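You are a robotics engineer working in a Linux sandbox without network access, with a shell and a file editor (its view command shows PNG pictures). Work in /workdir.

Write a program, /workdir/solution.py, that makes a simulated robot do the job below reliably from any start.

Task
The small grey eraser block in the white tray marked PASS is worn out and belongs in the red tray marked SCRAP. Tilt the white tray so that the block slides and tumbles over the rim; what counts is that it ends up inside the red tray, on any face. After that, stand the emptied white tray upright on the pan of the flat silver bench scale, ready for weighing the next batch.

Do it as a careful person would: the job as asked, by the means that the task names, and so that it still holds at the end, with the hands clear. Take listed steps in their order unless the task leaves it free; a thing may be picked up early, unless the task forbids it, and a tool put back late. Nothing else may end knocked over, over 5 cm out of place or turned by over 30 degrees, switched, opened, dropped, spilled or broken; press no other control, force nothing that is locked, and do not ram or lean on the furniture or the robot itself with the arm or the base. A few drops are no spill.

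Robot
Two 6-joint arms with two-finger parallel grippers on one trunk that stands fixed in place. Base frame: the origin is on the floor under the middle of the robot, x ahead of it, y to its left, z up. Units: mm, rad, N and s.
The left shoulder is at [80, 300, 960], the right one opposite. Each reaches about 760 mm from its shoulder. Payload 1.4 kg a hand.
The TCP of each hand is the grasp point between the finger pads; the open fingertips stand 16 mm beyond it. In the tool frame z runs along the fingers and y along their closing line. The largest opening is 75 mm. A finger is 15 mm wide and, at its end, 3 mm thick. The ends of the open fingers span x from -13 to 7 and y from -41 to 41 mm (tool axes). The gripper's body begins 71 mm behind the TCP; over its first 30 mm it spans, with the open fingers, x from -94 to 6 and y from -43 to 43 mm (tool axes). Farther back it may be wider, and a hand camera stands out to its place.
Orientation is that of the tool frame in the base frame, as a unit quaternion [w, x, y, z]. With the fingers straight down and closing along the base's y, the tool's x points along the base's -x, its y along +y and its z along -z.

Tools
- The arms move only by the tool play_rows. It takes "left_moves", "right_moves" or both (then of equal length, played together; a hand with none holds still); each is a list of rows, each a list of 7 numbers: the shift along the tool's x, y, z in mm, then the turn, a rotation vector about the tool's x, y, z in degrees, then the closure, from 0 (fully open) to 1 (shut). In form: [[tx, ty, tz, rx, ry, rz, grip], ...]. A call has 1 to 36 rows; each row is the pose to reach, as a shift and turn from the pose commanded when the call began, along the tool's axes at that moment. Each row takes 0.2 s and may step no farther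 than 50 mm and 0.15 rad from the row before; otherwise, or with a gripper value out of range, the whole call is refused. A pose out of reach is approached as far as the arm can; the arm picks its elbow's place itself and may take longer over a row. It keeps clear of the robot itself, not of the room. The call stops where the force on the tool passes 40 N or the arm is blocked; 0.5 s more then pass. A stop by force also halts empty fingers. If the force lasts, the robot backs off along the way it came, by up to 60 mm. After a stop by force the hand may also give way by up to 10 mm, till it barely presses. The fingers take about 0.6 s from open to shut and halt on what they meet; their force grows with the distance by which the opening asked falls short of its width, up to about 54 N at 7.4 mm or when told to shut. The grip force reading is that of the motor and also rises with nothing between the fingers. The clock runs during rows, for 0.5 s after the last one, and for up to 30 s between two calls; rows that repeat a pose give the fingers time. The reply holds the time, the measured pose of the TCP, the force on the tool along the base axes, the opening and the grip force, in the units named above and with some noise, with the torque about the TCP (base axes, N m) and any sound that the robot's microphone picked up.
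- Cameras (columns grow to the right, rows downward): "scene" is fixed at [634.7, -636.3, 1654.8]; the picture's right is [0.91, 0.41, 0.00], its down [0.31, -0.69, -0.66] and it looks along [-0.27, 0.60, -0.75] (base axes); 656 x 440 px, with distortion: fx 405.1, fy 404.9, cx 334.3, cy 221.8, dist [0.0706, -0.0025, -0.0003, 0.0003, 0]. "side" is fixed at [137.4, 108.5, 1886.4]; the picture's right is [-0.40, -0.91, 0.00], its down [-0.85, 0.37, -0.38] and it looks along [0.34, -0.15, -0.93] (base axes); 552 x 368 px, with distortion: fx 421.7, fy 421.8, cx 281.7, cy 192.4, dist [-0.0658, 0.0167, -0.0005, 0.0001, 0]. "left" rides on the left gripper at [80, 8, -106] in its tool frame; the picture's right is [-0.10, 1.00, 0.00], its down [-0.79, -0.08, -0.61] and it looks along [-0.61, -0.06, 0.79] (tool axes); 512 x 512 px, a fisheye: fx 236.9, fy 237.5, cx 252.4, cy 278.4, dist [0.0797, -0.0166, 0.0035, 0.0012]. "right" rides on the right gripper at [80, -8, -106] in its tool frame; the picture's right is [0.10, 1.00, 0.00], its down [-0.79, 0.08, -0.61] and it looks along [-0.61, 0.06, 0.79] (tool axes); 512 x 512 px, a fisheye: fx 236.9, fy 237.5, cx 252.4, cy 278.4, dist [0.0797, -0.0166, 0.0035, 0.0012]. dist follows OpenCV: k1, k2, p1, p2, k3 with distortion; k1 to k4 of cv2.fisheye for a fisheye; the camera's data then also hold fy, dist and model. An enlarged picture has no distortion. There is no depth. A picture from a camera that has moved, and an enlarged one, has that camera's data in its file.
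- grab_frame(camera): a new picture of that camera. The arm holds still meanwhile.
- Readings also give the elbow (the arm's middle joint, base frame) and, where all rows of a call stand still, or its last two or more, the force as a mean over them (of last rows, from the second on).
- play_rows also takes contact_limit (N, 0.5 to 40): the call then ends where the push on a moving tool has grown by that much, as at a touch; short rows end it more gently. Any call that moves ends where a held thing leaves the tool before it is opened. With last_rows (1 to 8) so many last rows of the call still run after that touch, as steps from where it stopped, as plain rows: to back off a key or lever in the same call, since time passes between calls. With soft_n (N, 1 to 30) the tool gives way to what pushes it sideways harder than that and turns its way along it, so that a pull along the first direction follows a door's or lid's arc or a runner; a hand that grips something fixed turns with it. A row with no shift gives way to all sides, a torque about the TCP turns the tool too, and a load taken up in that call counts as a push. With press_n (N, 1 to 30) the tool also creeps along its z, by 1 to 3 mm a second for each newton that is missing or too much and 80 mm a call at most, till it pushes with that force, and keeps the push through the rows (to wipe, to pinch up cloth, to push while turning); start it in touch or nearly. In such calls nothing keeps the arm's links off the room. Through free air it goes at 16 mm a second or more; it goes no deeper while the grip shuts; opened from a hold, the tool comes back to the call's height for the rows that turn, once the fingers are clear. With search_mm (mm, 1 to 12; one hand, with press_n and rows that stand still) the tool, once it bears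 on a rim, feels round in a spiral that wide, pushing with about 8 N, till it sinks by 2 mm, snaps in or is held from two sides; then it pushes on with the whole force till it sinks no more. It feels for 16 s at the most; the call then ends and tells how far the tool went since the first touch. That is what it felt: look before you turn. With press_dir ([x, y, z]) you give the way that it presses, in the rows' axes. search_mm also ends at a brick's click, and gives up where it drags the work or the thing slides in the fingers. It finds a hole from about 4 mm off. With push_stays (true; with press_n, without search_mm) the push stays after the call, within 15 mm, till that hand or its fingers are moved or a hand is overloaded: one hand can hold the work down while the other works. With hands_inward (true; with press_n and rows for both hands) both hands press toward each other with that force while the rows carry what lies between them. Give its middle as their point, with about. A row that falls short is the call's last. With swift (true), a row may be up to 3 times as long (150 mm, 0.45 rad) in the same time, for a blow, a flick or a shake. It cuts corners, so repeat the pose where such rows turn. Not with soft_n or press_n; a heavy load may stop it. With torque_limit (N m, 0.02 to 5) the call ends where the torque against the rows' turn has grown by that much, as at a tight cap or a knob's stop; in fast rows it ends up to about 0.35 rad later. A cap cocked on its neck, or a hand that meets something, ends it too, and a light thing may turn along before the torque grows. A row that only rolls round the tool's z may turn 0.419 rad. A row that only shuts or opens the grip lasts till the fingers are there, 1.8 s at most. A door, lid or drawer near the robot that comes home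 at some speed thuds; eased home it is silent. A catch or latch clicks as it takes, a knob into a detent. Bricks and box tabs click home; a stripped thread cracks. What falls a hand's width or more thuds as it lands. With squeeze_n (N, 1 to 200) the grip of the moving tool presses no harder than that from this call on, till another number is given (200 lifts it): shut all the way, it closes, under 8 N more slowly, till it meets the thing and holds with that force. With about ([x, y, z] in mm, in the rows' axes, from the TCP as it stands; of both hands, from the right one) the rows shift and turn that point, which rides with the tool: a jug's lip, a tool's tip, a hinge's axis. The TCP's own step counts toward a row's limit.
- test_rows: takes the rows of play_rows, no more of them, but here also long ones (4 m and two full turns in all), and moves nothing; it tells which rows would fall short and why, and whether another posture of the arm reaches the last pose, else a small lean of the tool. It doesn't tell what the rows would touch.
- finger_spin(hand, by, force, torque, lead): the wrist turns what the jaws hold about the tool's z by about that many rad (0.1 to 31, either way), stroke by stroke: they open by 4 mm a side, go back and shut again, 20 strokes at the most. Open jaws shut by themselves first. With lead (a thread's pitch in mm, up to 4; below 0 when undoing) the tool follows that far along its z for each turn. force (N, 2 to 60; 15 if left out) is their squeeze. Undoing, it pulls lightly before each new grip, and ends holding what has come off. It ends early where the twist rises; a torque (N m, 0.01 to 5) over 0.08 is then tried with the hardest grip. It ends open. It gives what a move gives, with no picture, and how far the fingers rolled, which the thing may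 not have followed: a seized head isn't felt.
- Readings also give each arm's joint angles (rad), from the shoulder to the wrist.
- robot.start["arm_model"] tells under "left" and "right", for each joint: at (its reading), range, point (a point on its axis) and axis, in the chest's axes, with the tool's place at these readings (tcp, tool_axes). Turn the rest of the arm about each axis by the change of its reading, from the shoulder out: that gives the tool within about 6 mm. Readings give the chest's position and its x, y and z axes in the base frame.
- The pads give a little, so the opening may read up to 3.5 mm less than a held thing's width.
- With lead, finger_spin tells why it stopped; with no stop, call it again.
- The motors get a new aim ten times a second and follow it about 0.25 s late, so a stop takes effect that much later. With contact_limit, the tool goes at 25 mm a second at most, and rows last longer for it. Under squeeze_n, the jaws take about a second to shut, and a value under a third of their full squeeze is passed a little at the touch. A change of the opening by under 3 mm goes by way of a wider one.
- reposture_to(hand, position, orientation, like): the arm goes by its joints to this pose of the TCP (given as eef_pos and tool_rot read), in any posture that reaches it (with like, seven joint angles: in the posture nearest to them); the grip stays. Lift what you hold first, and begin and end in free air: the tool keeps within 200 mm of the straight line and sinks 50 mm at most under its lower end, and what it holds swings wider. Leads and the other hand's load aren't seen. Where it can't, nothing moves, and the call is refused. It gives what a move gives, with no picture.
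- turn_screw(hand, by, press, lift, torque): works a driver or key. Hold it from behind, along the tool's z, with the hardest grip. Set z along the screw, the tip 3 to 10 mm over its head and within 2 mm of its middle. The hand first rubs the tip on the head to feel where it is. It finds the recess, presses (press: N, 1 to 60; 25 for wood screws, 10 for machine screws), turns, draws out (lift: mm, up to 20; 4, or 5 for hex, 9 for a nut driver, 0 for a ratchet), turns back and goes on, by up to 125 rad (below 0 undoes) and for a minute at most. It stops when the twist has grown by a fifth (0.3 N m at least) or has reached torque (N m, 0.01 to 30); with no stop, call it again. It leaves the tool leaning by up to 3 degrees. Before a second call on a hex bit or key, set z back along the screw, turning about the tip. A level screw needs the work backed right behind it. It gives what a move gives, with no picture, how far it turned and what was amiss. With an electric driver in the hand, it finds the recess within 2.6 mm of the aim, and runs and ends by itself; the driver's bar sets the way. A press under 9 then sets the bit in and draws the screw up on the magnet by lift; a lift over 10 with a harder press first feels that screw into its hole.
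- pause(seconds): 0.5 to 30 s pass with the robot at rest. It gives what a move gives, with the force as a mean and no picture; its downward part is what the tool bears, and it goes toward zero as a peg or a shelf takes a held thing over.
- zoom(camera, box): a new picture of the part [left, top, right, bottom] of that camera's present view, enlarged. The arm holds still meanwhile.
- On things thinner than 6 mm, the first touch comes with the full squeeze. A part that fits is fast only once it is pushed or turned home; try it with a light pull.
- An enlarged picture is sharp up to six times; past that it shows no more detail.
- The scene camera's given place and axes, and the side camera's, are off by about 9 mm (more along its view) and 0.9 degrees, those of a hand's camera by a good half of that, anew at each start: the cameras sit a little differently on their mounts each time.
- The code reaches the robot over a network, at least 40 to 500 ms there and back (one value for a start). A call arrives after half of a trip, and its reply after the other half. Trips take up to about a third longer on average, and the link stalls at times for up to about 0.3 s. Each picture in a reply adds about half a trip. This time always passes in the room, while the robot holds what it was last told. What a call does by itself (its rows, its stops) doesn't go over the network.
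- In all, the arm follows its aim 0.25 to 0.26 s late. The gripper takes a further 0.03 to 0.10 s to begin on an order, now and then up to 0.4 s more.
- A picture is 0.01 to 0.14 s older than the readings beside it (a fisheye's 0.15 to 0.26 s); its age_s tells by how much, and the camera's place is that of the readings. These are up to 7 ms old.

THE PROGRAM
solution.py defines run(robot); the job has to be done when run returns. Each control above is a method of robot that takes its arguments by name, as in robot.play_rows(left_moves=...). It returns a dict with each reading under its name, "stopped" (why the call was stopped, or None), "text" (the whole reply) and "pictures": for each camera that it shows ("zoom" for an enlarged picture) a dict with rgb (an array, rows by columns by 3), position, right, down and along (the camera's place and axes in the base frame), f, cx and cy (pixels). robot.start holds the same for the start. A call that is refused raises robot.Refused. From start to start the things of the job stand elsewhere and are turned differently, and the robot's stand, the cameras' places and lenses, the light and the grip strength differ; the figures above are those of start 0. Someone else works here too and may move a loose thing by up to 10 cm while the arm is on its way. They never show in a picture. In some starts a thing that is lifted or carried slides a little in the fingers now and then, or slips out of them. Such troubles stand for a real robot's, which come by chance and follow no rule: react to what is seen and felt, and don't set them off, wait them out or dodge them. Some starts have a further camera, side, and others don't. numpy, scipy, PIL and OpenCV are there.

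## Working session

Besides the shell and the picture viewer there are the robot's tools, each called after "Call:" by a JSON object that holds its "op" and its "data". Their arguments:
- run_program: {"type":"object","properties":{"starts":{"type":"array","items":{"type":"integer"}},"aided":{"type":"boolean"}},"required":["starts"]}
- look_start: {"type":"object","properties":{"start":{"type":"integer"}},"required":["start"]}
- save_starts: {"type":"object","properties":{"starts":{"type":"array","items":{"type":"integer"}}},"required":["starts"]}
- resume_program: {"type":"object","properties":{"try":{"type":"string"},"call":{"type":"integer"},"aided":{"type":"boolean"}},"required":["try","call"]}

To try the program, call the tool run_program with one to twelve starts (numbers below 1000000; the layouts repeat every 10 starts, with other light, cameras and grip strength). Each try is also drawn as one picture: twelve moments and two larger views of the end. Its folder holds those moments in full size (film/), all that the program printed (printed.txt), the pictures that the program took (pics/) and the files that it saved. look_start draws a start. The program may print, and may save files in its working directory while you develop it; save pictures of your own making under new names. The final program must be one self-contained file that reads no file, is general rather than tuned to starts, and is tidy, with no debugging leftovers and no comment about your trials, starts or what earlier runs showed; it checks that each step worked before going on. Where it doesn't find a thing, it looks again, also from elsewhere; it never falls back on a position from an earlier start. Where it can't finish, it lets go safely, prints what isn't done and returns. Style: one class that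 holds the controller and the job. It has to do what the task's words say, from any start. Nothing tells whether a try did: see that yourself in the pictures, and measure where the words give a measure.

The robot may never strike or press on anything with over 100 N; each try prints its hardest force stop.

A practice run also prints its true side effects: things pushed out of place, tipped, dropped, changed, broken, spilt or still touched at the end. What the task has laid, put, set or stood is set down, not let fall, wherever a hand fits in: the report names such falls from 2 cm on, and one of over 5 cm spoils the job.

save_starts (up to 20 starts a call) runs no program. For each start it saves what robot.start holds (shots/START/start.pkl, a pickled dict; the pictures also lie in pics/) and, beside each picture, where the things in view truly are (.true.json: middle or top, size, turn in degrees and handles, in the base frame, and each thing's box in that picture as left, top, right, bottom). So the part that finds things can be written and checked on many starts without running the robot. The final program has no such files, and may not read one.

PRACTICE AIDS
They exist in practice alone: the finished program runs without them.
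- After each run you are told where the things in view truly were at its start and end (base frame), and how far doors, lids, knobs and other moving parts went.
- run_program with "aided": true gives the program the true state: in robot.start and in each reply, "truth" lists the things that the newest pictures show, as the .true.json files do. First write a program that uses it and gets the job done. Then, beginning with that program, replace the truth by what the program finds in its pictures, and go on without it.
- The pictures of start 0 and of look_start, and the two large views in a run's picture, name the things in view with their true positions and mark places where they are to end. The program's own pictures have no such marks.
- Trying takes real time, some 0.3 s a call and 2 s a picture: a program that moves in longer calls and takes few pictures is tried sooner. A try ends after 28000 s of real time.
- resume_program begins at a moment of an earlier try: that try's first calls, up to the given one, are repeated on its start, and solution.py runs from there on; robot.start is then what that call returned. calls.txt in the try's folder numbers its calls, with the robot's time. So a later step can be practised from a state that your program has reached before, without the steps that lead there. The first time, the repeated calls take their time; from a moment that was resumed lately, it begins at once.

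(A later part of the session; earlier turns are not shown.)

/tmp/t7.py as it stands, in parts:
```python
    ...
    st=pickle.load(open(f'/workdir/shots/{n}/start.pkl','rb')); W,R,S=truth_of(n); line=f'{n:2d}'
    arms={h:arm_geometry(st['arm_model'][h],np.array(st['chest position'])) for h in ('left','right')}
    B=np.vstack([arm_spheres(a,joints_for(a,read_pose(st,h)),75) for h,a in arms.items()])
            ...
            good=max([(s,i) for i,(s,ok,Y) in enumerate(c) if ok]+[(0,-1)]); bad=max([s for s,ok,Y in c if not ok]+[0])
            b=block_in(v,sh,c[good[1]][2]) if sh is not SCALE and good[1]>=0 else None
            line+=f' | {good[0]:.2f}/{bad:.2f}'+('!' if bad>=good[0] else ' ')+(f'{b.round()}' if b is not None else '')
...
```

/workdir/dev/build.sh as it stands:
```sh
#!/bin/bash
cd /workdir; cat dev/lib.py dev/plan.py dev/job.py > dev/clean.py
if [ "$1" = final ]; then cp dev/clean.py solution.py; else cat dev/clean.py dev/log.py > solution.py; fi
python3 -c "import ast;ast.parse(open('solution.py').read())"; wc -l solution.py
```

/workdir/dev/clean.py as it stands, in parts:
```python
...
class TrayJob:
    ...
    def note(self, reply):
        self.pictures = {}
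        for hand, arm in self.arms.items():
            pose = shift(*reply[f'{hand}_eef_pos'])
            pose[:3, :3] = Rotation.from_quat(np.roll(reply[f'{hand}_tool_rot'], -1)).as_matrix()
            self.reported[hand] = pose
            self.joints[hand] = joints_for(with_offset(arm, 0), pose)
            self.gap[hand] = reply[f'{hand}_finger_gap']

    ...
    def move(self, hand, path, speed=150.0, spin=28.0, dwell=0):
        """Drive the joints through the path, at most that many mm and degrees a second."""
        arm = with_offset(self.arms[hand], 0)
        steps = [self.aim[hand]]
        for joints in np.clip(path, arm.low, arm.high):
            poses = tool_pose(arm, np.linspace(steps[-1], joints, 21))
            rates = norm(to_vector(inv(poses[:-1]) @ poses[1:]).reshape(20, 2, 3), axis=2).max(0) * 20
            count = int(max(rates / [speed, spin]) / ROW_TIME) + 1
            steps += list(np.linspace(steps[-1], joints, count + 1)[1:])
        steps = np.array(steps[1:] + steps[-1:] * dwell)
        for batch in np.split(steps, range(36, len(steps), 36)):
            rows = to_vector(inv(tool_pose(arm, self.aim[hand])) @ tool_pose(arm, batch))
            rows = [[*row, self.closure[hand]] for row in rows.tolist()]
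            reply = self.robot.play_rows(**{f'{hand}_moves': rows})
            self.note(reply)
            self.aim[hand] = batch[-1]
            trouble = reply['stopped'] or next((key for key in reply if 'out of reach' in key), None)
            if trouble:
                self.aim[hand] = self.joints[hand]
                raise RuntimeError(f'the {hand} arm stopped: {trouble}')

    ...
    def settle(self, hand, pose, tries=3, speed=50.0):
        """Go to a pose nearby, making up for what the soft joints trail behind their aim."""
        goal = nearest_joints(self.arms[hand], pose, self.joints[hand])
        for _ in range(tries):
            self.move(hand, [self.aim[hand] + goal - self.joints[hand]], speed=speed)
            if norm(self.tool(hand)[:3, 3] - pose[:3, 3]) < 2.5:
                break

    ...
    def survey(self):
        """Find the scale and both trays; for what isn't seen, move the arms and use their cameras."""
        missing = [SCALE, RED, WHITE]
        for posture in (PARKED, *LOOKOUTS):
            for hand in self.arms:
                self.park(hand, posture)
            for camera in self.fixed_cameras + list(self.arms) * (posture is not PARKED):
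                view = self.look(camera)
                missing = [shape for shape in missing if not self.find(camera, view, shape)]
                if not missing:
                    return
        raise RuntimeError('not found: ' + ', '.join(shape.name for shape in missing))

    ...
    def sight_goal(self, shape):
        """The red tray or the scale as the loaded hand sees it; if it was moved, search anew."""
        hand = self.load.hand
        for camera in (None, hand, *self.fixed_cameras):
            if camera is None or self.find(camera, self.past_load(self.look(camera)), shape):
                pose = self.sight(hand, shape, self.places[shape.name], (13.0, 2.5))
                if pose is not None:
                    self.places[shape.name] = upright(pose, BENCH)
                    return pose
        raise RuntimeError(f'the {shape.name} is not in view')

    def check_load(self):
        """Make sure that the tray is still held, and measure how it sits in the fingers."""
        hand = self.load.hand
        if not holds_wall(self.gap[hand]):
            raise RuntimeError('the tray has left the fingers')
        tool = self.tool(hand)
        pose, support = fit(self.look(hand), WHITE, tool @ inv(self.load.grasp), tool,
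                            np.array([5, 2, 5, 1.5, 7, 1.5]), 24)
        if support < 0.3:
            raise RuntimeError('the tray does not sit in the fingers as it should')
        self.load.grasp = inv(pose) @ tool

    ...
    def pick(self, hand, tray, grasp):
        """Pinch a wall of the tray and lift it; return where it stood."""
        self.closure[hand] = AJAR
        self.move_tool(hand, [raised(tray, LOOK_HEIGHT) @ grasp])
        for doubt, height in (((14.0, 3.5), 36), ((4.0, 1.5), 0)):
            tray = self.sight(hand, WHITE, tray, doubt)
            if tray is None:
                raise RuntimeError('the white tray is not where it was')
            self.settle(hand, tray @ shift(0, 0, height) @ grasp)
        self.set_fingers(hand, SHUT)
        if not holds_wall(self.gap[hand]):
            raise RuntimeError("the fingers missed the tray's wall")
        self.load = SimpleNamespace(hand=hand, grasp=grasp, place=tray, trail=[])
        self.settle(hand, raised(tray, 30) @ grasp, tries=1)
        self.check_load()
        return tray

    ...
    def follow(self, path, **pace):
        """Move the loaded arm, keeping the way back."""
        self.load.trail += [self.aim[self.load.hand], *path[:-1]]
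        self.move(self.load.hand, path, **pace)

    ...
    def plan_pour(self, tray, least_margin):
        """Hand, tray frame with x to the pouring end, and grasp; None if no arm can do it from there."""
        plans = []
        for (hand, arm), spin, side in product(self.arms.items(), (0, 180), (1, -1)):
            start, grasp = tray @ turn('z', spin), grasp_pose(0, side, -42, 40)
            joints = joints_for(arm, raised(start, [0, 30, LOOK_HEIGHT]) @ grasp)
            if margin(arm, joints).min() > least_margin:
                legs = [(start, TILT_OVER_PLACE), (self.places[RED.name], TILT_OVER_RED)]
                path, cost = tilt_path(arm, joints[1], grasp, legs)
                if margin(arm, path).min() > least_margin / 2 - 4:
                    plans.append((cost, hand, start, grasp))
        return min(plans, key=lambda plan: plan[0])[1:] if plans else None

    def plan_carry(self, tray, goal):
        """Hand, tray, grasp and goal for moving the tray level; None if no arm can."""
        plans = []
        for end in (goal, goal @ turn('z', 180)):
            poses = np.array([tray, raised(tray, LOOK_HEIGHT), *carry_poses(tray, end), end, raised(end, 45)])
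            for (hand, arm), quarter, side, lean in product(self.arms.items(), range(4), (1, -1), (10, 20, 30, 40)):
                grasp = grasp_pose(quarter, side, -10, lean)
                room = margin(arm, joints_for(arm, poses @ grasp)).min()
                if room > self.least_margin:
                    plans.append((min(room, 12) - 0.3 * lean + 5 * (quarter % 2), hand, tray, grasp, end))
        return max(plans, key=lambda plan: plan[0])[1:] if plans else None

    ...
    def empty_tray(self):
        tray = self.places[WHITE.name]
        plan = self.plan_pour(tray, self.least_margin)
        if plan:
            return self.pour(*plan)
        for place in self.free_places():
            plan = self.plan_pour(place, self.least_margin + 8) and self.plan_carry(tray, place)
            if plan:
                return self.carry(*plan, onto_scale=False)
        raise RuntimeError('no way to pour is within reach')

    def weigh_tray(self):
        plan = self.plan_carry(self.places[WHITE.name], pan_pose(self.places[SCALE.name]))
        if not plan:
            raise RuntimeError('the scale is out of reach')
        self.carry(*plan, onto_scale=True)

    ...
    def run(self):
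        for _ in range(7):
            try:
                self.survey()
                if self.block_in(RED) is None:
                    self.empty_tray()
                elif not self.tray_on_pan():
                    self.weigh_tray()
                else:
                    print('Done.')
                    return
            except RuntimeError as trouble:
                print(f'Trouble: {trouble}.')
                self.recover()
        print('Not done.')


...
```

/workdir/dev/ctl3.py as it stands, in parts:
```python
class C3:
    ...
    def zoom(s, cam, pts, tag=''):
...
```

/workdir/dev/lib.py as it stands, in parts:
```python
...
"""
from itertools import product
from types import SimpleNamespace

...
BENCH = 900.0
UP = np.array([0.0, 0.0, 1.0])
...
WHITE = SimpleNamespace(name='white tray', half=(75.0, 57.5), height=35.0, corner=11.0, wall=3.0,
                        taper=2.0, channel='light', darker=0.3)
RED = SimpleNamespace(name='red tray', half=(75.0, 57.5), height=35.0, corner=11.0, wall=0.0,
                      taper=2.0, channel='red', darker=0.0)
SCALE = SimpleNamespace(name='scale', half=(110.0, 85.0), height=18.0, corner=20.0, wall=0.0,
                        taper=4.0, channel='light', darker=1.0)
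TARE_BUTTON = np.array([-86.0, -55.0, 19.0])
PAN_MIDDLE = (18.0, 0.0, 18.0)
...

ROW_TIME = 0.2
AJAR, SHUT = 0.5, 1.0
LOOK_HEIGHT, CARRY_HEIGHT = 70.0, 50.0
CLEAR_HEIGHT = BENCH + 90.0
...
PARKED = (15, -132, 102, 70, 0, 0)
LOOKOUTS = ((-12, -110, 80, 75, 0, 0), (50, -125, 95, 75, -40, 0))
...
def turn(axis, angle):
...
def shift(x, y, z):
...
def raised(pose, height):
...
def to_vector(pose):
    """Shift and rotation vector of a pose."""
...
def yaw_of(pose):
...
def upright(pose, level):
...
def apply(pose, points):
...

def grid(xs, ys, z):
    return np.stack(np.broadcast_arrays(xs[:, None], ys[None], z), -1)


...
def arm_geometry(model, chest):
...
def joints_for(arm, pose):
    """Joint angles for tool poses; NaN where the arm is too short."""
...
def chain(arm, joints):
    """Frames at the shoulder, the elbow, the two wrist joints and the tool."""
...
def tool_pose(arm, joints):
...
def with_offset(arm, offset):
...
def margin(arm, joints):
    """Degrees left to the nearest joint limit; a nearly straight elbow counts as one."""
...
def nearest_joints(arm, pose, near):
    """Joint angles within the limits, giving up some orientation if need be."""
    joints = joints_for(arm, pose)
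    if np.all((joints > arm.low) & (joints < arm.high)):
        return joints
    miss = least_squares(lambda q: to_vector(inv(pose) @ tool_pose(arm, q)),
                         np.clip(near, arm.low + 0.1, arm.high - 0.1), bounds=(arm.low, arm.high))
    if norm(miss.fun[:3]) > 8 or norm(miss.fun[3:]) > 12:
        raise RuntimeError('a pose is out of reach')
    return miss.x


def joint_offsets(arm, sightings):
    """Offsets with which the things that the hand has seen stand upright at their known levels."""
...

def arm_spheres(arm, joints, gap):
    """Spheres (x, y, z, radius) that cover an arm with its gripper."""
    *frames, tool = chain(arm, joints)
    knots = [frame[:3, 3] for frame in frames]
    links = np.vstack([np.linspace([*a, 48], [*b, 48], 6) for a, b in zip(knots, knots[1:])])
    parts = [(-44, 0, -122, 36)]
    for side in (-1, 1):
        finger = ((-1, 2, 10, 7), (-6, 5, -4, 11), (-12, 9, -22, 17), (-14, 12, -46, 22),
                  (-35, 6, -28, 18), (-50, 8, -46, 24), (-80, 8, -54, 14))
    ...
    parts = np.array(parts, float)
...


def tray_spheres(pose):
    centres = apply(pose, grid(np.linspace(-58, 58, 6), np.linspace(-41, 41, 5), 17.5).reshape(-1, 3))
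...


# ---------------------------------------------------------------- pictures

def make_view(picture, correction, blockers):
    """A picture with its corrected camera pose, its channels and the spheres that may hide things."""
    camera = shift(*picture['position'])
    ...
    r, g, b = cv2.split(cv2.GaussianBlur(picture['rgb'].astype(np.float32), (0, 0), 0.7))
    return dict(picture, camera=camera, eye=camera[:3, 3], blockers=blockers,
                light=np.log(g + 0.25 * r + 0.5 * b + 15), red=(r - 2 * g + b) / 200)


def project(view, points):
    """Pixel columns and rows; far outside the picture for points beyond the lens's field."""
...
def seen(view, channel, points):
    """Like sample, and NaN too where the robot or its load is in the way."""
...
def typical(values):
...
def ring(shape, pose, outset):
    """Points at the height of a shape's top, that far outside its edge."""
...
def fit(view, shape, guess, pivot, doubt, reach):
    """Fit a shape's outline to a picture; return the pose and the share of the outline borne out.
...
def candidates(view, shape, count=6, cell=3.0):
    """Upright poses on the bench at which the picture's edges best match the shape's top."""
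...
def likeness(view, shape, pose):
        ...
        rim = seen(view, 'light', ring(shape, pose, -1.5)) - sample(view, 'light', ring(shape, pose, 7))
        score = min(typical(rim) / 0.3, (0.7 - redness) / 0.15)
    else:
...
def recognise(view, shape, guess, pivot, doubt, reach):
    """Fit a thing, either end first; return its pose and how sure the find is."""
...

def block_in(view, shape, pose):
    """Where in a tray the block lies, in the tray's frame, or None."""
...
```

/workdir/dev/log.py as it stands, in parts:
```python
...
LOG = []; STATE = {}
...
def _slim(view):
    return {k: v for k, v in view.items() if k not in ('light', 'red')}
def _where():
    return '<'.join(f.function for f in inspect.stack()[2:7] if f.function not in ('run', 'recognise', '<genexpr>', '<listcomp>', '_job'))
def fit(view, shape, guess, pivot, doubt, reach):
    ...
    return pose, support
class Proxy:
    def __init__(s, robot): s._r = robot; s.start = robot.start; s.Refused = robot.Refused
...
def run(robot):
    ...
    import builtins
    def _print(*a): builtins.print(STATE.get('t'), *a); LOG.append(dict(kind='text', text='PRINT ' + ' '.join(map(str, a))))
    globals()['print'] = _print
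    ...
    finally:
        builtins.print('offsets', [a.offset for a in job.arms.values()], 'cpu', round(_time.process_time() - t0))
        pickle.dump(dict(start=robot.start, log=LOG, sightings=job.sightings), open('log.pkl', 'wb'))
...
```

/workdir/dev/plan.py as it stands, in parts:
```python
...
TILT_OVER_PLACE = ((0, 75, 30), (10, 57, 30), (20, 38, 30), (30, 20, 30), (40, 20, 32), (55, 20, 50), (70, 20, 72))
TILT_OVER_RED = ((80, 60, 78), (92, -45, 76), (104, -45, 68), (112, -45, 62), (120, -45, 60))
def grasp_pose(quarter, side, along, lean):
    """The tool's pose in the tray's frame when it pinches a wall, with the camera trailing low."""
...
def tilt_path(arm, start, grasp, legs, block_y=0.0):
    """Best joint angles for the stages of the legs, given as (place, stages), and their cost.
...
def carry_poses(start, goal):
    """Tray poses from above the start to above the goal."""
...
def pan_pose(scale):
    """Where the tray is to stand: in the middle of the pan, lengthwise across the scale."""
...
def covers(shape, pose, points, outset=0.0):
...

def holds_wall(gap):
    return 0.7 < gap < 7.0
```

View /tmp/a.png

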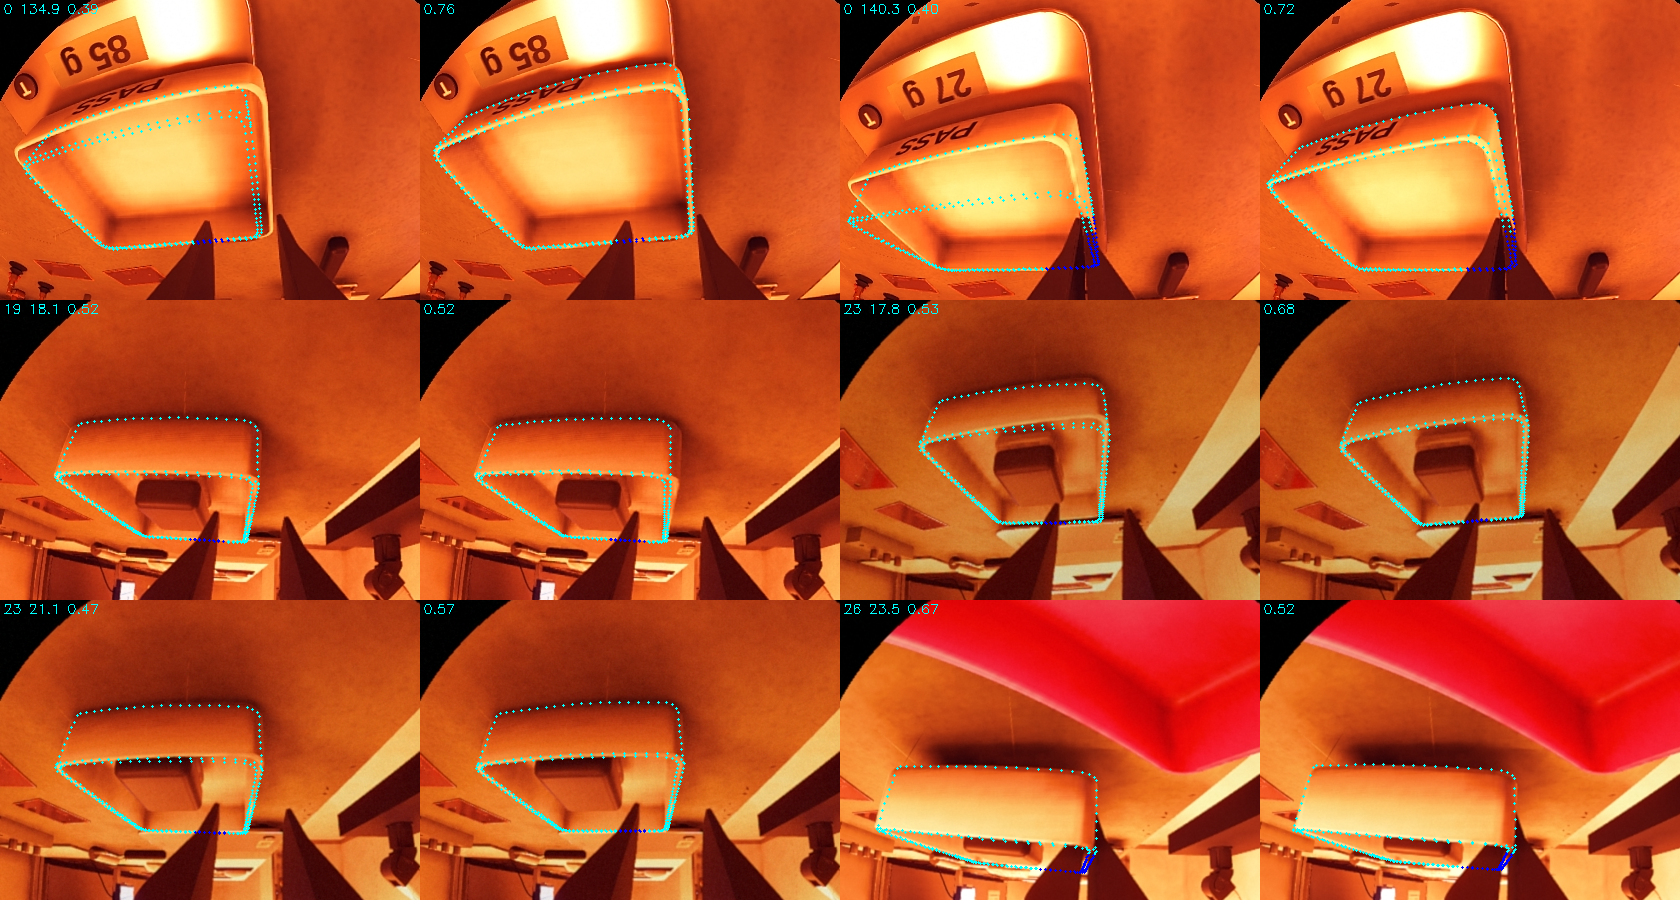

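```bash
cd /workdir && python3 - <<'EOF'
s=open('dev/lib.py').read()
# gripper spheres split off
a=s.index('def arm_spheres'); b=s.index('def tray_spheres')
s=s[:a]+'''def gripper_spheres(tool, gap):
    """Spheres (x, y, z, radius) that cover a gripper."""
    finger = ((-1, 2, 10, 7), (-6, 5, -4, 11), (-12, 9, -22, 17), (-14, 12, -46, 22),
              (-35, 6, -28, 18), (-50, 8, -46, 24), (-80, 8, -54, 14))
    parts = [(-44, 0, -122, 36)]
    for side in (-1, 1):
        parts += [(x, side * (gap / 2 + y), z, radius) for x, y, z, radius in finger]
        parts += [(x, side * y, -72, 22) for x in (-14, -44, -74) for y in (12, 36)]
    parts = np.array(parts, float)
    return np.c_[apply(tool, parts[:, :3]), parts[:, 3]]


def arm_spheres(arm, joints, gap):
    *frames, tool = chain(arm, joints)
    knots = [[*frame[:3, 3], 48] for frame in frames]
    return np.vstack([*(np.linspace(a, b, 6) for a, b in zip(knots, knots[1:])), gripper_spheres(tool, gap)])


'''+s[b:]
a=s.index('def block_in')
s=s[:a]+'''def block_in(view, tray):
    """Where in a tray the block lies, in the tray's frame, or None: only the block has sharp edges there."""
    points = grid(np.arange(-66, 67, 2.0), np.arange(-48, 49, 2.0), WHITE.height)
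    colours = np.stack([seen(view, channel, apply(tray, points)) for channel in 'rgb'])
    slopes = norm(np.hypot(*np.gradient(colours, axis=(1, 2))), axis=0) / typical(colours.max(0))
    edges = points[np.nan_to_num(slopes) > 0.09]
    if len(edges) < 220:
        return None
    middle, eye = np.percentile(edges, (3, 97), axis=0).mean(0), apply(inv(tray), view['eye'])
    return along_ray(eye, middle, BLOCK.height / 2)[:2]
'''
s=s.replace('''def grid(xs, ys, z):''','''def distance(pose, other):
    return norm(pose[:3, 3] - other[:3, 3])


def along_ray(eye, point, height):
    """Where the line of sight through a point has that height."""
    return eye + (point - eye) * (height - eye[2]) / (point[2] - eye[2])


def grid(xs, ys, z):''')
s=s.replace("return dict(picture, camera=camera, eye=camera[:3, 3], blockers=blockers,\n","return dict(picture, camera=camera, eye=camera[:3, 3], blockers=blockers, r=r, g=g, b=b,\n")
s=s.replace("TARE_BUTTON =","BLOCK = SimpleNamespace(half=(22.0, 22.0), height=38.0)\nTARE_BUTTON =")
s=s.replace("typical(rim) / 0.3","typical(rim) / 0.24")
s=s.replace("LOOK_HEIGHT, CARRY_HEIGHT = 70.0, 50.0","LOOK_HEIGHT, CARRY_HEIGHT = 70.0, 45.0")
s=s.replace("ROW_TIME = 0.2\n","ROUNDS = 14\nROW_TIME = 0.2\nHAND_CAMERA = (80.0, 0.0, -106.0)\n")
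s=s.replace("from itertools import product\n","from contextlib import suppress\nfrom itertools import product\n")
s=s.replace('''    if np.all((joints > arm.low) & (joints < arm.high)):''','''    if np.all((joints >= arm.low) & (joints <= arm.high)):''')
s=s.replace('''def tray_spheres(pose):''','''def tray_spheres(pose):''')
s=s.replace('''def project(view, points):''','''def with_blockers(view, spheres):
    return dict(view, blockers=np.vstack([view['blockers'], spheres]))


def project(view, points):''')
open('dev/lib.py','w').write(s)

s=open('dev/plan.py').read()
s=s.replace('''def holds_wall(gap):''','''def intrusion(tool, obstacles):
    """How far the half-open gripper or its camera would reach into any of the (shape, pose) boxes."""
    spheres = np.vstack([gripper_spheres(tool, 38), [*apply(tool, HAND_CAMERA), 26]])
    depths = [0.0]
    for shape, pose in obstacles:
        outside = np.abs(apply(inv(pose), spheres[:, :3])) - (*shape.half, shape.height)
        depths.append(np.max(spheres[:, 3] - norm(np.maximum(outside, 0), axis=1)))
    return max(depths)


def holds_wall(gap):''')
open('dev/plan.py','w').write(s)
EOF
cat > dev/job.py <<'EOF'


# ---------------------------------------------------------------- the job

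class TrayJob:
    def __init__(self, robot):
        self.robot = robot
        self.troubles = (RuntimeError, robot.Refused)
        chest, pictures = np.array(robot.start['chest position']), robot.start['pictures']
        self.arms = {hand: arm_geometry(robot.start['arm_model'][hand], chest) for hand in ('left', 'right')}
        self.fixed_cameras = sorted(pictures.keys() - self.arms.keys(), key=lambda name: pictures[name]['along'][2])
        self.reported, self.joints, self.gap = {}, {}, {}
        self.note(robot.start)
        self.aim = dict(self.joints)
        self.closure = {hand: 0.0 for hand in self.arms}
        self.sightings = {hand: [] for hand in self.arms}
        self.camera_errors = {camera: [] for camera in (*self.fixed_cameras, *self.arms)}
        self.found, self.block, self.grasps_tried = {}, {}, []
        self.load = None
        self.poured = self.set_on_pan = False

    # ------------------------------------------------------------ moving

    def note(self, reply):
        self.pictures = {}
        for hand, arm in self.arms.items():
            pose = shift(*reply[f'{hand}_eef_pos'])
            pose[:3, :3] = Rotation.from_quat(np.roll(reply[f'{hand}_tool_rot'], -1)).as_matrix()
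            self.reported[hand] = pose
            self.joints[hand] = joints_for(with_offset(arm, 0), pose)
            self.gap[hand] = reply[f'{hand}_finger_gap']

    def tool(self, hand):
        return tool_pose(self.arms[hand], self.joints[hand])

    def move(self, hand, path, speed=150.0, spin=28.0, dwell=0):
        """Drive the joints through the path, at most that many mm and degrees a second."""
        arm = with_offset(self.arms[hand], 0)
        steps = [self.aim[hand]]
        for joints in path:
            joints = nearest_joints(arm, tool_pose(arm, joints), joints)
            poses = tool_pose(arm, np.linspace(steps[-1], joints, 21))
            rates = norm(to_vector(inv(poses[:-1]) @ poses[1:]).reshape(20, 2, 3), axis=2).max(0) * 20
            count = int(max(rates / [speed, spin]) / ROW_TIME) + 1
            steps += list(np.linspace(steps[-1], joints, count + 1)[1:])
        steps = np.array(steps[1:] + steps[-1:] * dwell)
        for batch in np.split(steps, range(36, len(steps), 36)):
            rows = to_vector(inv(tool_pose(arm, self.aim[hand])) @ tool_pose(arm, batch))
            reply = self.robot.play_rows(**{f'{hand}_moves': [[*row, self.closure[hand]] for row in rows.tolist()]})
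            self.note(reply)
            self.aim[hand] = batch[-1]
            trouble = reply['stopped'] or next((key for key in reply if 'out of reach' in key), None)
            if trouble:
                self.aim[hand] = self.joints[hand]
                raise RuntimeError(f'the {hand} arm: {trouble}')
            if self.load and not holds_wall(self.gap[self.load.hand]):
                raise RuntimeError('the tray has left the fingers')

    def move_tool(self, hand, poses, **pace):
        self.move(hand, self.joint_path(hand, poses), **pace)

    def joint_path(self, hand, poses):
        path = [self.aim[hand]]
        for pose in poses:
            path.append(nearest_joints(self.arms[hand], pose, path[-1]))
        return path[1:]

    def settle(self, hand, pose, tries=3, speed=50.0):
        """Go to a pose nearby, making up for what the soft joints trail behind their aim."""
        goal = nearest_joints(self.arms[hand], pose, self.joints[hand])
        for _ in range(tries):
            self.move(hand, [self.aim[hand] + goal - self.joints[hand]], speed=speed)
            if distance(self.tool(hand), pose) < 2.5:
                break

    def set_fingers(self, hand, closure):
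        self.closure[hand] = closure
        self.move(hand, [self.aim[hand]], dwell=2)

    def park(self, hand, posture=PARKED):
        """Rise clear of the things on the bench, then take the posture."""
        tool = self.tool(hand)
        for height in np.arange(CLEAR_HEIGHT, tool[2, 3], -12):
            with suppress(RuntimeError):
                self.settle(hand, raised(tool, height - tool[2, 3]), tries=1, speed=80.0)
                break
        posture = np.multiply(posture, [1 if hand == 'left' else -1, 1, 1, 1, 1, 1])
        if np.abs(self.aim[hand] - posture).max() > 0.1:
            self.move(hand, [posture])

    # ------------------------------------------------------------ looking

    def look(self, camera, box=None):
        if box is not None:
            picture = self.robot.zoom(camera=camera, box=box)['pictures']['zoom']
        else:
            if camera not in self.pictures:
                self.pictures[camera] = self.robot.grab_frame(camera=camera)['pictures'][camera]
            picture = self.pictures[camera]
        correction = self.tool(camera) @ inv(self.reported[camera]) if camera in self.arms else np.eye(4)
        blockers = [arm_spheres(arm, self.joints[hand], self.gap[hand]) for hand, arm in self.arms.items()]
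        return make_view(picture, correction, np.vstack(blockers))

    def look_past_load(self, camera, box=None):
        view = self.look(camera, box)
        if not self.load:
            return view
        return with_blockers(view, tray_spheres(self.tool(self.load.hand) @ inv(self.load.grasp)))

    def place_of(self, shape):
        return self.found[shape.name].place

    def level_under(self, shape, pose):
        on_scale = shape is WHITE and SCALE.name in self.found and covers(SCALE, self.place_of(SCALE), pose[:3, 3])
        return BENCH + SCALE.height * on_scale

    def find(self, camera, shape):
        """Search a whole picture for a thing and confirm it in an enlargement; None if it isn't there."""
        view = self.look_past_load(camera)
        tilt = 1.0 if camera in self.fixed_cameras else 3.0
        doubt = np.array([8, 8, 12, tilt, tilt, 4])
        bias = shift(*np.median(self.camera_errors[camera] or [(0, 0)], 0), 0)
        matches = [recognise(view, shape, guess, guess, doubt, 16) for guess in candidates(view, shape)]
        for guess, score in sorted(matches, key=lambda match: -match[1])[:2]:
            pixels = project(view, ring(shape, guess, 30))
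            box = np.clip([pixels.min(0), pixels.max(0)], 0, view['light'].shape[::-1])
            if score < 0.04 or np.any(box[1] - box[0] < 20):
                continue
            close = self.look_past_load(camera, box.astype(int).ravel().tolist())
            pose, score = recognise(close, shape, guess, guess, doubt, 12)
            if score > 0.3:
                level = self.level_under(shape, bias @ pose)
                spot = along_ray(close['eye'], apply(pose, shape.height * UP), level + shape.height)[:2]
                place = bias @ shift(*spot, level) @ turn('z', yaw_of(pose))
                block = None if shape is SCALE else block_in(close, pose)
                return SimpleNamespace(camera=camera, view=view, spot=spot, place=place, block=block, sighted=False)
        return None

    def survey(self):
        """Find the scale, both trays and the block; for what isn't seen, use the hands' cameras too."""
        self.found, self.block = {}, {}
        for posture in (PARKED, *LOOKOUTS):
            for hand in self.arms:
                self.park(hand, posture)
            for camera in self.fixed_cameras + list(self.arms) * (posture is not PARKED):
                for shape in (SCALE, RED, WHITE):
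                    wanted = shape.name not in self.found or (shape is not SCALE and not self.block)
                    found = self.find(camera, shape) if wanted else None
                    if found and self.found.setdefault(shape.name, found) and found.block is not None:
                        self.block[shape.name] = found.place @ shift(*found.block, 0)
                if len(self.found) == 3 and self.block:
                    return
        for hand in self.arms:
            self.park(hand)
        missing = [shape.name for shape in (SCALE, RED, WHITE) if shape.name not in self.found]
        if missing:
            raise RuntimeError('not found: ' + ', '.join(missing))

    def sight(self, hand, shape, guess):
        """A thing's pose by the hand's camera, or None.

        The guess stands unless the picture fits clearly better farther off. Each sighting calibrates
        the arm, and tells the error of the camera that had found the thing.
        """
        arm, tool, view = self.arms[hand], self.tool(hand), self.look_past_load(hand)
        wrist = shift(*apply(tool, -arm.hand))
        pose, score = recognise(view, shape, guess, wrist, np.repeat((4, 1.5), 3), 20)
        wider = [recognise(view, shape, shift(*step, 0) @ guess, wrist, np.repeat((16, 3.5), 3), 58)
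                 for step in product((0,) if self.load else (-50, 0, 50), repeat=2)]
        pose, score = max([(pose, score + 0.04), *wider], key=lambda match: match[1])
        if score < 0.28:
            return None
        in_tool = inv(tool) @ pose
        self.sightings[hand].append((self.joints[hand], in_tool, self.level_under(shape, pose)))
        arm.offset = joint_offsets(arm, self.sightings[hand])
        pose, found = self.tool(hand) @ in_tool, self.found[shape.name]
        if not found.sighted and found.camera in self.fixed_cameras:
            self.camera_errors[found.camera].append(pose[:2, 3] - found.spot)
        found.place, found.sighted = pose, True
        return pose

    def sight_tray(self, hand, guess):
        tray = self.sight(hand, WHITE, guess)
        if tray is None:
            raise RuntimeError('the white tray is not where it was')
        return tray

    def sight_goal(self, shape):
        """The red tray or the scale as the loaded hand sees it now, else as a fixed camera does."""
        hand, known = self.load.hand, self.place_of(shape)
        if self.sight(hand, shape, known) is not None:
            return self.place_of(shape)
        for camera in self.fixed_cameras:
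            found = self.find(camera, shape)
            if found and distance(found.place, known) < 20:
                return known
            if found:
                self.found[shape.name] = found
                self.sight(hand, shape, found.place)
                return found.place
        raise RuntimeError(f'the {shape.name} is not in view')

    def check_load(self):
        """Measure how the tray sits in the fingers."""
        tool = self.tool(self.load.hand)
        pose, support = fit(self.look(self.load.hand), WHITE, tool @ inv(self.load.grasp), tool,
                            np.array([5, 2, 5, 1.5, 7, 1.5]), 28)
        if support < 0.28:
            raise RuntimeError('the tray does not sit in the fingers as it should')
        self.load.grasp = inv(pose) @ tool

    # ------------------------------------------------------------ handling the white tray

    def pick(self, hand, tray, grasp):
        """Pinch a wall of the tray and lift it."""
        self.grasps_tried.append(tray @ grasp)
        self.closure[hand], self.set_on_pan = AJAR, False
        self.move_tool(hand, [raised(tray, LOOK_HEIGHT) @ grasp])
        expected = self.sight_tray(hand, tray)
        block = block_in(self.look(hand), expected)
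        self.settle(hand, expected @ shift(0, 0, 38) @ grasp)
        tray = self.sight_tray(hand, expected)
        if distance(tray, expected) > 15:
            raise RuntimeError('the white tray was moved')
        self.settle(hand, tray @ grasp)
        self.set_fingers(hand, SHUT)
        if not holds_wall(self.gap[hand]):
            raise RuntimeError("the fingers missed the tray's wall")
        self.load = SimpleNamespace(hand=hand, grasp=grasp, place=tray, block=block, trail=[])
        self.settle(hand, raised(tray, 30) @ grasp, tries=1)
        self.load.trail.append(self.aim[hand])
        self.check_load()

    def follow(self, path):
        """Move the loaded arm, keeping the way back."""
        self.load.trail += list(path)
        self.move(self.load.hand, path, speed=100.0, spin=20.0)

    def go_back(self):
        hand, trail = self.load.hand, self.load.trail
        if trail:
            nearest = norm(trail - self.aim[hand], axis=1).argmin()
            self.move(hand, trail[nearest::-1], speed=110.0, spin=22.0)

    def put(self, place):
        """Stand the held tray on the place, let go and leave."""
        self.move_tool(self.load.hand, [raised(place, 26) @ self.load.grasp], speed=60.0)
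        self.check_load()
        self.lower(place)

    def lower(self, place):
        hand, grasp = self.load.hand, self.load.grasp
        self.settle(hand, raised(place, 12) @ grasp)
        self.settle(hand, raised(place, -2) @ grasp, tries=2, speed=30.0)
        self.load = None
        self.set_fingers(hand, AJAR)
        self.park(hand)

    def tilt_over(self, legs, block_y=0.0):
        arm = self.arms[self.load.hand]
        path, _ = tilt_path(arm, self.aim[self.load.hand], self.load.grasp, legs, block_y)
        if margin(arm, path).min() < -8:
            raise RuntimeError('the red tray is out of reach')
        return path

    def pour(self, hand, tray, grasp):
        """Tip the block into the red tray and stand the white one back."""
        self.pick(hand, tray, grasp)
        arm, load = self.arms[hand], self.load
        path = self.tilt_over([(load.place, TILT_OVER_PLACE), (self.place_of(RED), TILT_OVER_RED)])
        self.follow(path[:len(TILT_OVER_PLACE)])
        slope = (tool_pose(arm, path[3:5].mean(0)) @ inv(load.grasp))[2]
        block_y = np.clip(40 * slope[1] / slope[0] + (0 if load.block is None else load.block[1]), -30, 30)

        self.check_load()
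        red = self.sight_goal(RED)
        for _ in range(3):
            self.follow(self.tilt_over([(red, TILT_OVER_RED)], block_y)[:2])
            self.check_load()
            expected, red = red, self.sight_goal(RED)
            if distance(red, expected) < 20:
                break
        else:
            raise RuntimeError('the red tray keeps moving')

        path = self.tilt_over([(red, TILT_OVER_RED[2:])], block_y)
        brink = tool_pose(arm, path[0])
        self.settle(hand, brink, tries=2)
        path = path[[1, 2, 2]] + self.aim[hand] - self.joints[hand]
        path[-1, 4] = np.copysign(arm.high[4], path[-1, 4])
        self.poured = True
        self.move(hand, path, spin=8.0, dwell=4)
        self.move_tool(hand, [raised(brink, 20)])
        self.go_back()
        self.put(load.place)

    def carry(self, hand, tray, grasp, goal):
        """Pick the tray up and hold it level above the goal."""
        self.pick(hand, tray, grasp)
        self.follow(self.joint_path(hand, carry_poses(self.load.place, goal) @ self.load.grasp))

    # ------------------------------------------------------------ choosing how

    def hindrance(self, tray, tool):
        """A cost for what is in the gripper's way; infinite for a grasp that was tried twice."""
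        tried = sum(distance(tool, other) < 25 and norm(to_vector(inv(tool) @ other)[3:]) < 8
                    for other in self.grasps_tried)
        obstacles = [(shape, self.place_of(shape)) for shape in (RED, SCALE)]
        if WHITE.name in self.block:
            obstacles.append((BLOCK, tray @ inv(self.place_of(WHITE)) @ self.block[WHITE.name]))
        depth = intrusion(tool, obstacles)
        return depth if depth < 9 and tried < 2 else np.inf

    def plan_pour(self, tray, least_margin):
        """Hand, tray frame with x to the pouring end, and grasp; None if no arm can do it from there."""
        plans = []
        for (hand, arm), spin, side in product(self.arms.items(), (0, 180), (1, -1)):
            start, grasp = tray @ turn('z', spin), grasp_pose(0, side, -42, 40)
            joints = joints_for(arm, raised(start, [0, 30, LOOK_HEIGHT]) @ grasp)
            if margin(arm, joints).min() > least_margin:
                legs = [(start, TILT_OVER_PLACE), (self.place_of(RED), TILT_OVER_RED)]
                path, cost = tilt_path(arm, joints[1], grasp, legs)
                cost += 20 * self.hindrance(tray, start @ grasp)
                if margin(arm, path).min() > least_margin / 2 - 4 and cost < np.inf:
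                    plans.append((cost, hand, start, grasp))
        return min(plans, key=lambda plan: plan[0])[1:] if plans else None

    def plan_carry(self, goal, least_margin):
        """Hand, tray, grasp and goal for moving the tray level; None if no arm can."""
        tray, plans = self.place_of(WHITE), []
        for end in (goal, goal @ turn('z', 180)):
            poses = np.array([tray, raised(tray, LOOK_HEIGHT), *carry_poses(tray, end), end, raised(end, 45)])
            for (hand, arm), quarter, side, lean in product(self.arms.items(), range(4), (1, -1), (10, 20, 30, 40)):
                grasp = grasp_pose(quarter, side, -10, lean)
                room = margin(arm, joints_for(arm, poses @ grasp)).min()
                if room > least_margin:
                    cost = 0.3 * lean - 5 * (quarter % 2) - min(room, 12)
                    cost += 2 * (self.hindrance(tray, tray @ grasp) + self.hindrance(end, end @ grasp))
                    plans += [(cost, hand, tray, grasp, end)] if cost < np.inf else []
        return min(plans, key=lambda plan: plan[0])[1:] if plans else None

    def free_places(self):
        """Bare places on the bench near the white tray, the nearest first."""
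        found = self.found[WHITE.name]
        tray, view = upright(found.place, BENCH), with_blockers(found.view, tray_spheres(found.place))
        to_camera = shift(*(found.spot - tray[:2, 3]), 0)
        footprint = grid(np.arange(-84, 85, 4.0), np.arange(-66, 67, 4.0), 0.0)
        steps = product(range(-60, 61, 20), range(-160, 161, 20), range(-90, 90, 15))
        for dx, dy, spin in sorted(steps, key=lambda step: norm(step)):
            place = shift(dx, dy, 0) @ tray @ turn('z', spin)
            points = apply(place, footprint)
            if not any(covers(shape, self.place_of(shape), points, 15).any() for shape in (RED, SCALE)):
                edges = np.hypot(*np.gradient(seen(view, 'light', apply(to_camera, points))))
                if np.sum(np.nan_to_num(edges)[~covers(WHITE, tray, points, 28)] > 0.09) < 10:
                    yield place

    # ------------------------------------------------------------ the steps

    def empty_tray(self):
        """Pour from where the tray stands, or else first move it to where an arm can."""
        for least_margin in (4, -3):
            plan = self.plan_pour(self.place_of(WHITE), least_margin)
            if plan:
                return self.pour(*plan)
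            for place in self.free_places():
                plan = self.plan_pour(place, least_margin + 9) and self.plan_carry(place, least_margin)
                if plan:
                    self.carry(*plan)
                    return self.put(plan[-1])
        raise RuntimeError('no way to pour is within reach')

    def weigh_tray(self):
        pan = pan_pose(self.place_of(SCALE))
        plan = self.plan_carry(pan, 4) or self.plan_carry(pan, -4)
        if not plan:
            raise RuntimeError('the scale is out of reach')
        self.carry(*plan)
        self.check_load()
        pan = pan_pose(self.sight_goal(SCALE))
        self.put(pan @ turn('z', 180 * (pan[:3, 0] @ plan[-1][:3, 0] < 0)))
        self.set_on_pan = True

    def tray_emptied(self):
        return self.poured and (RED.name in self.block or WHITE.name not in self.block)

    def tray_on_pan(self):
        off = inv(pan_pose(self.place_of(SCALE))) @ self.place_of(WHITE)
        return self.set_on_pan and norm(off[:2, 3]) < 25 and abs(off[0, 1]) < 0.3

    def recover(self):
        """Stand a held tray back where it was, and take the hands clear."""
        if self.load and holds_wall(self.gap[self.load.hand]):
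            with suppress(*self.troubles):
                self.go_back()
            with suppress(*self.troubles):
                self.lower(self.load.place)
        self.load = None
        for hand in self.arms:
            with suppress(*self.troubles):
                if self.closure[hand] == SHUT:
                    self.set_fingers(hand, AJAR)
                self.park(hand)

    def run(self):
        for _ in range(ROUNDS):
            try:
                self.survey()
                if not self.tray_emptied():
                    self.empty_tray()
                elif not self.tray_on_pan():
                    self.weigh_tray()
                else:
                    break
            except self.troubles as trouble:
                print(f'Trouble: {trouble}.')
                self.recover()
        checks = {'the block is not seen in the red tray': RED.name in self.block,
                  'the white tray is not on the scale': len(self.found) == 3 and self.tray_on_pan()}
        undone = [what for what, done in checks.items() if not done]
        print(f"Not done: {'; '.join(undone)}." if undone else 'Done.')


def run(robot):
    TrayJob(robot).run()
EOF
python3 - <<'EOF'
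s=open('/workdir/dev/log.py').read()
s=s.replace("return {k: v for k, v in view.items() if k not in ('light', 'red')}","return {k: v for k, v in view.items() if k not in ('light', 'red', 'r', 'g', 'b')}")
s=s.replace("'<listcomp>', '_job')","'<listcomp>', '_job', 'look_past_load', 'sight_tray')").replace("inspect.stack()[2:7]","inspect.stack(0)[2:9]")
s=s.replace('''class Proxy:''','''_block_in = block_in
def block_in(view, tray):
    b = _block_in(view, tray); LOG.append(dict(kind='text', text=f"{STATE.get('t')} block {_where()} {b}")); return b
_sight = TrayJob.sight
def sight(self, hand, shape, guess):
    n = len(LOG); p = _sight(self, hand, shape, guess); fits = [e for e in LOG[n:] if e['kind'] == 'fit']
    rest = [e for e in LOG[n:] if e['kind'] != 'fit' and ' fit ' not in e.get('text', '')]
    best = max(fits, key=lambda e: e['support'] * e['like'] + 0.04 * (e is fits[0])); best['guess'] = guess
    d = to_vector(best['pose'] @ inv(guess))[3:]
    LOG[n:] = rest + [best, dict(kind='text', text=f"{STATE.get('t')} fit {shape.name} {best['where']} sup {best['support']:.2f} like {best['like']:.2f} at {(best['pose'] if p is None else p)[:3,3]} moved {best['pose'][:3,3]-guess[:3,3]} {d} narrow {fits[0]['support']:.2f}")]
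    return p
TrayJob.sight = sight
class Proxy:''')
s=s.replace("builtins.print('offsets', [a.offset for a in job.arms.values()], 'cpu', round(_time.process_time() - t0))","LOG.append(dict(kind='text', text=f'offsets {[a.offset for a in job.arms.values()]} errors {job.camera_errors} cpu {round(_time.process_time() - t0)}'))")
s=s.replace("builtins.print(STATE.get('t'), *a);","builtins.print(STATE.get('t'), ' '.join(map(str, a))[:110]);")
open('/workdir/dev/log.py','w').write(s)
EOF
dev/build.sh
cat > /tmp/t8.py <<'EOF'
exec(open('/workdir/dev/view.py').read().split("if __name__")[0])
import time
D=load('010_start4'); L=D['log']
class R: start=D['start']; Refused=KeyError
j=TrayJob(R); print(j.fixed_cameras)
pic=[e for e in L if e['kind']=='pic' and not e['zoom']][0]['pic']
view=make_view(pic,np.eye(4),np.array([[0,0,0,1.]]))
for e in [e for e in L if e['kind']=='fit'][:3]: j.found[e['shape']]=SimpleNamespace(place=upright(e['pose'],900),view=view,spot=e['pose'][:2,3])
j.block={WHITE.name:j.place_of(WHITE)}
j.carry=lambda *p: print('carry',p[0],p[3][:3,3],yaw_of(p[3]),to_vector(p[2])); j.put=lambda p: None; j.pour=lambda *p: print('pour',p[0])
t=time.time(); print(len(list(j.free_places())),time.time()-t); j.empty_tray(); print(time.time()-t)
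EOF
OMP_NUM_THREADS=1 python3 /tmp/t8.py; sed -i 's/b=block_in(v,sh,/b=block_in(v,/; s/for n in sorted(map(int,os.listdir(.\/workdir\/shots.))):/for n in sorted(map(int,os.listdir("\/workdir\/shots")))[::2]:/' /tmp/t7.py; OMP_NUM_THREADS=1 python3 /tmp/t7.py | head -18
```

```text
1019 solution.py
['side', 'scene']
547 0.6132886409759521
carry left [569.4  42.7 900. ] 60.31041072051117 [ 73.5  10.   26.  104.1 104.1 -37.9]
2.3690361976623535
 0 | 0.65/0.00  | 0.34/0.17 [-5. -3.] | 0.26/0.02  | 0.37/0.00  | 0.41/0.17 [ 1. 10.] | 0.00/0.18! 1.6
 3 | 0.67/0.00  | 0.48/0.08 [  1. -10.] | 0.64/0.16  | 0.43/0.00  | 0.38/0.21 [-11.  12.] | 0.21/0.15  1.6
 5 | 0.65/0.00  | 0.27/0.16 [-3.  2.] | 0.47/0.16  | 0.39/0.00  | 0.27/0.13 [-5. 13.] | 0.42/0.10  1.6
 7 | 0.65/0.00  | 0.42/0.22 [ 0. -8.] | 0.52/0.03  | 0.49/0.00  | 0.28/0.20 [ 2. 11.] | 0.72/0.13  1.5
 9 | 0.70/0.00  | 0.50/0.18 [-14.  -3.] | 0.67/0.14  | 0.58/0.00  | 0.46/0.19 [-12.  11.] | 0.42/0.21  1.3
12 | 0.78/0.00  | 0.35/0.19 [-4. -2.] | 0.64/0.00  | 0.57/0.00  | 0.45/0.23 [-8. 11.] | 0.00/0.00! 1.4
14 | 0.75/0.00  | 0.31/0.14 [-3. 13.] | 0.50/0.01  | 0.71/0.00  | 0.46/0.03 [-10. -14.] | 0.68/0.18  1.5
16 | 0.58/0.16  | 0.51/0.07 [ 10. -13.] | 0.45/0.17  | 0.59/0.00  | 0.45/0.22 [7. 7.] | 0.63/0.00  1.5
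18 | 0.66/0.00  | 0.38/0.13 [-6. -3.] | 0.59/0.00  | 0.51/0.00  | 0.37/0.08 [ 1. 12.] | 0.65/0.00  1.4
20 | 0.63/0.00  | 0.27/0.15 [-6. 14.] | 0.48/0.17  | 0.64/0.29  | 0.37/0.10 [-1. -1.] | 0.10/0.01  1.4
23 | 0.53/0.00  | 0.42/0.20 [2. 6.] | 0.38/0.11  | 0.47/0.00  | 0.39/0.26 [-0. 12.] | 0.41/0.25  1.4
25 | 0.58/0.00  | 0.42/0.18 [-15.  10.] | 0.16/0.28! | 0.68/0.00  | 0.36/0.18 [-1.  1.] | 0.08/0.20! 1.5
27 | 0.69/0.00  | 0.27/0.00 [-22.  11.] | 0.45/0.16  | 0.40/0.00  | 0.30/0.19 [ 1. 10.] | 0.67/0.13  1.4
29 | 0.52/0.00  | 0.41/0.14 [-5. -2.] | 0.66/0.06  | 0.64/0.00  | 0.36/0.13 [-16.  10.] | 0.00/0.16! 1.4
32 | 0.70/0.00  | 0.30/0.14 [-2. -3.] | 0.54/0.00  | 0.58/0.00  | 0.41/0.11 [ 0. 12.] | 0.57/0.14  1.6
34 | 0.73/0.00  | 0.34/0.16 [-4. 12.] | 0.64/0.16  | 0.51/0.00  | 0.38/0.07 [-8.  9.] | 0.00/0.00! 1.7
36 | 0.62/0.00  | 0.36/0.25 [-11.  14.] | 0.61/0.02  | 0.56/0.20  | 0.42/0.17 [13. 14.] | 0.52/0.17  1.5
38 | 0.65/0.00  | 0.41/0.17 [-2. -2.] | 0.00/0.14! | 0.53/0.00  | 0.37/0.21 [-12.  11.] | 0.41/0.20  1.8
```

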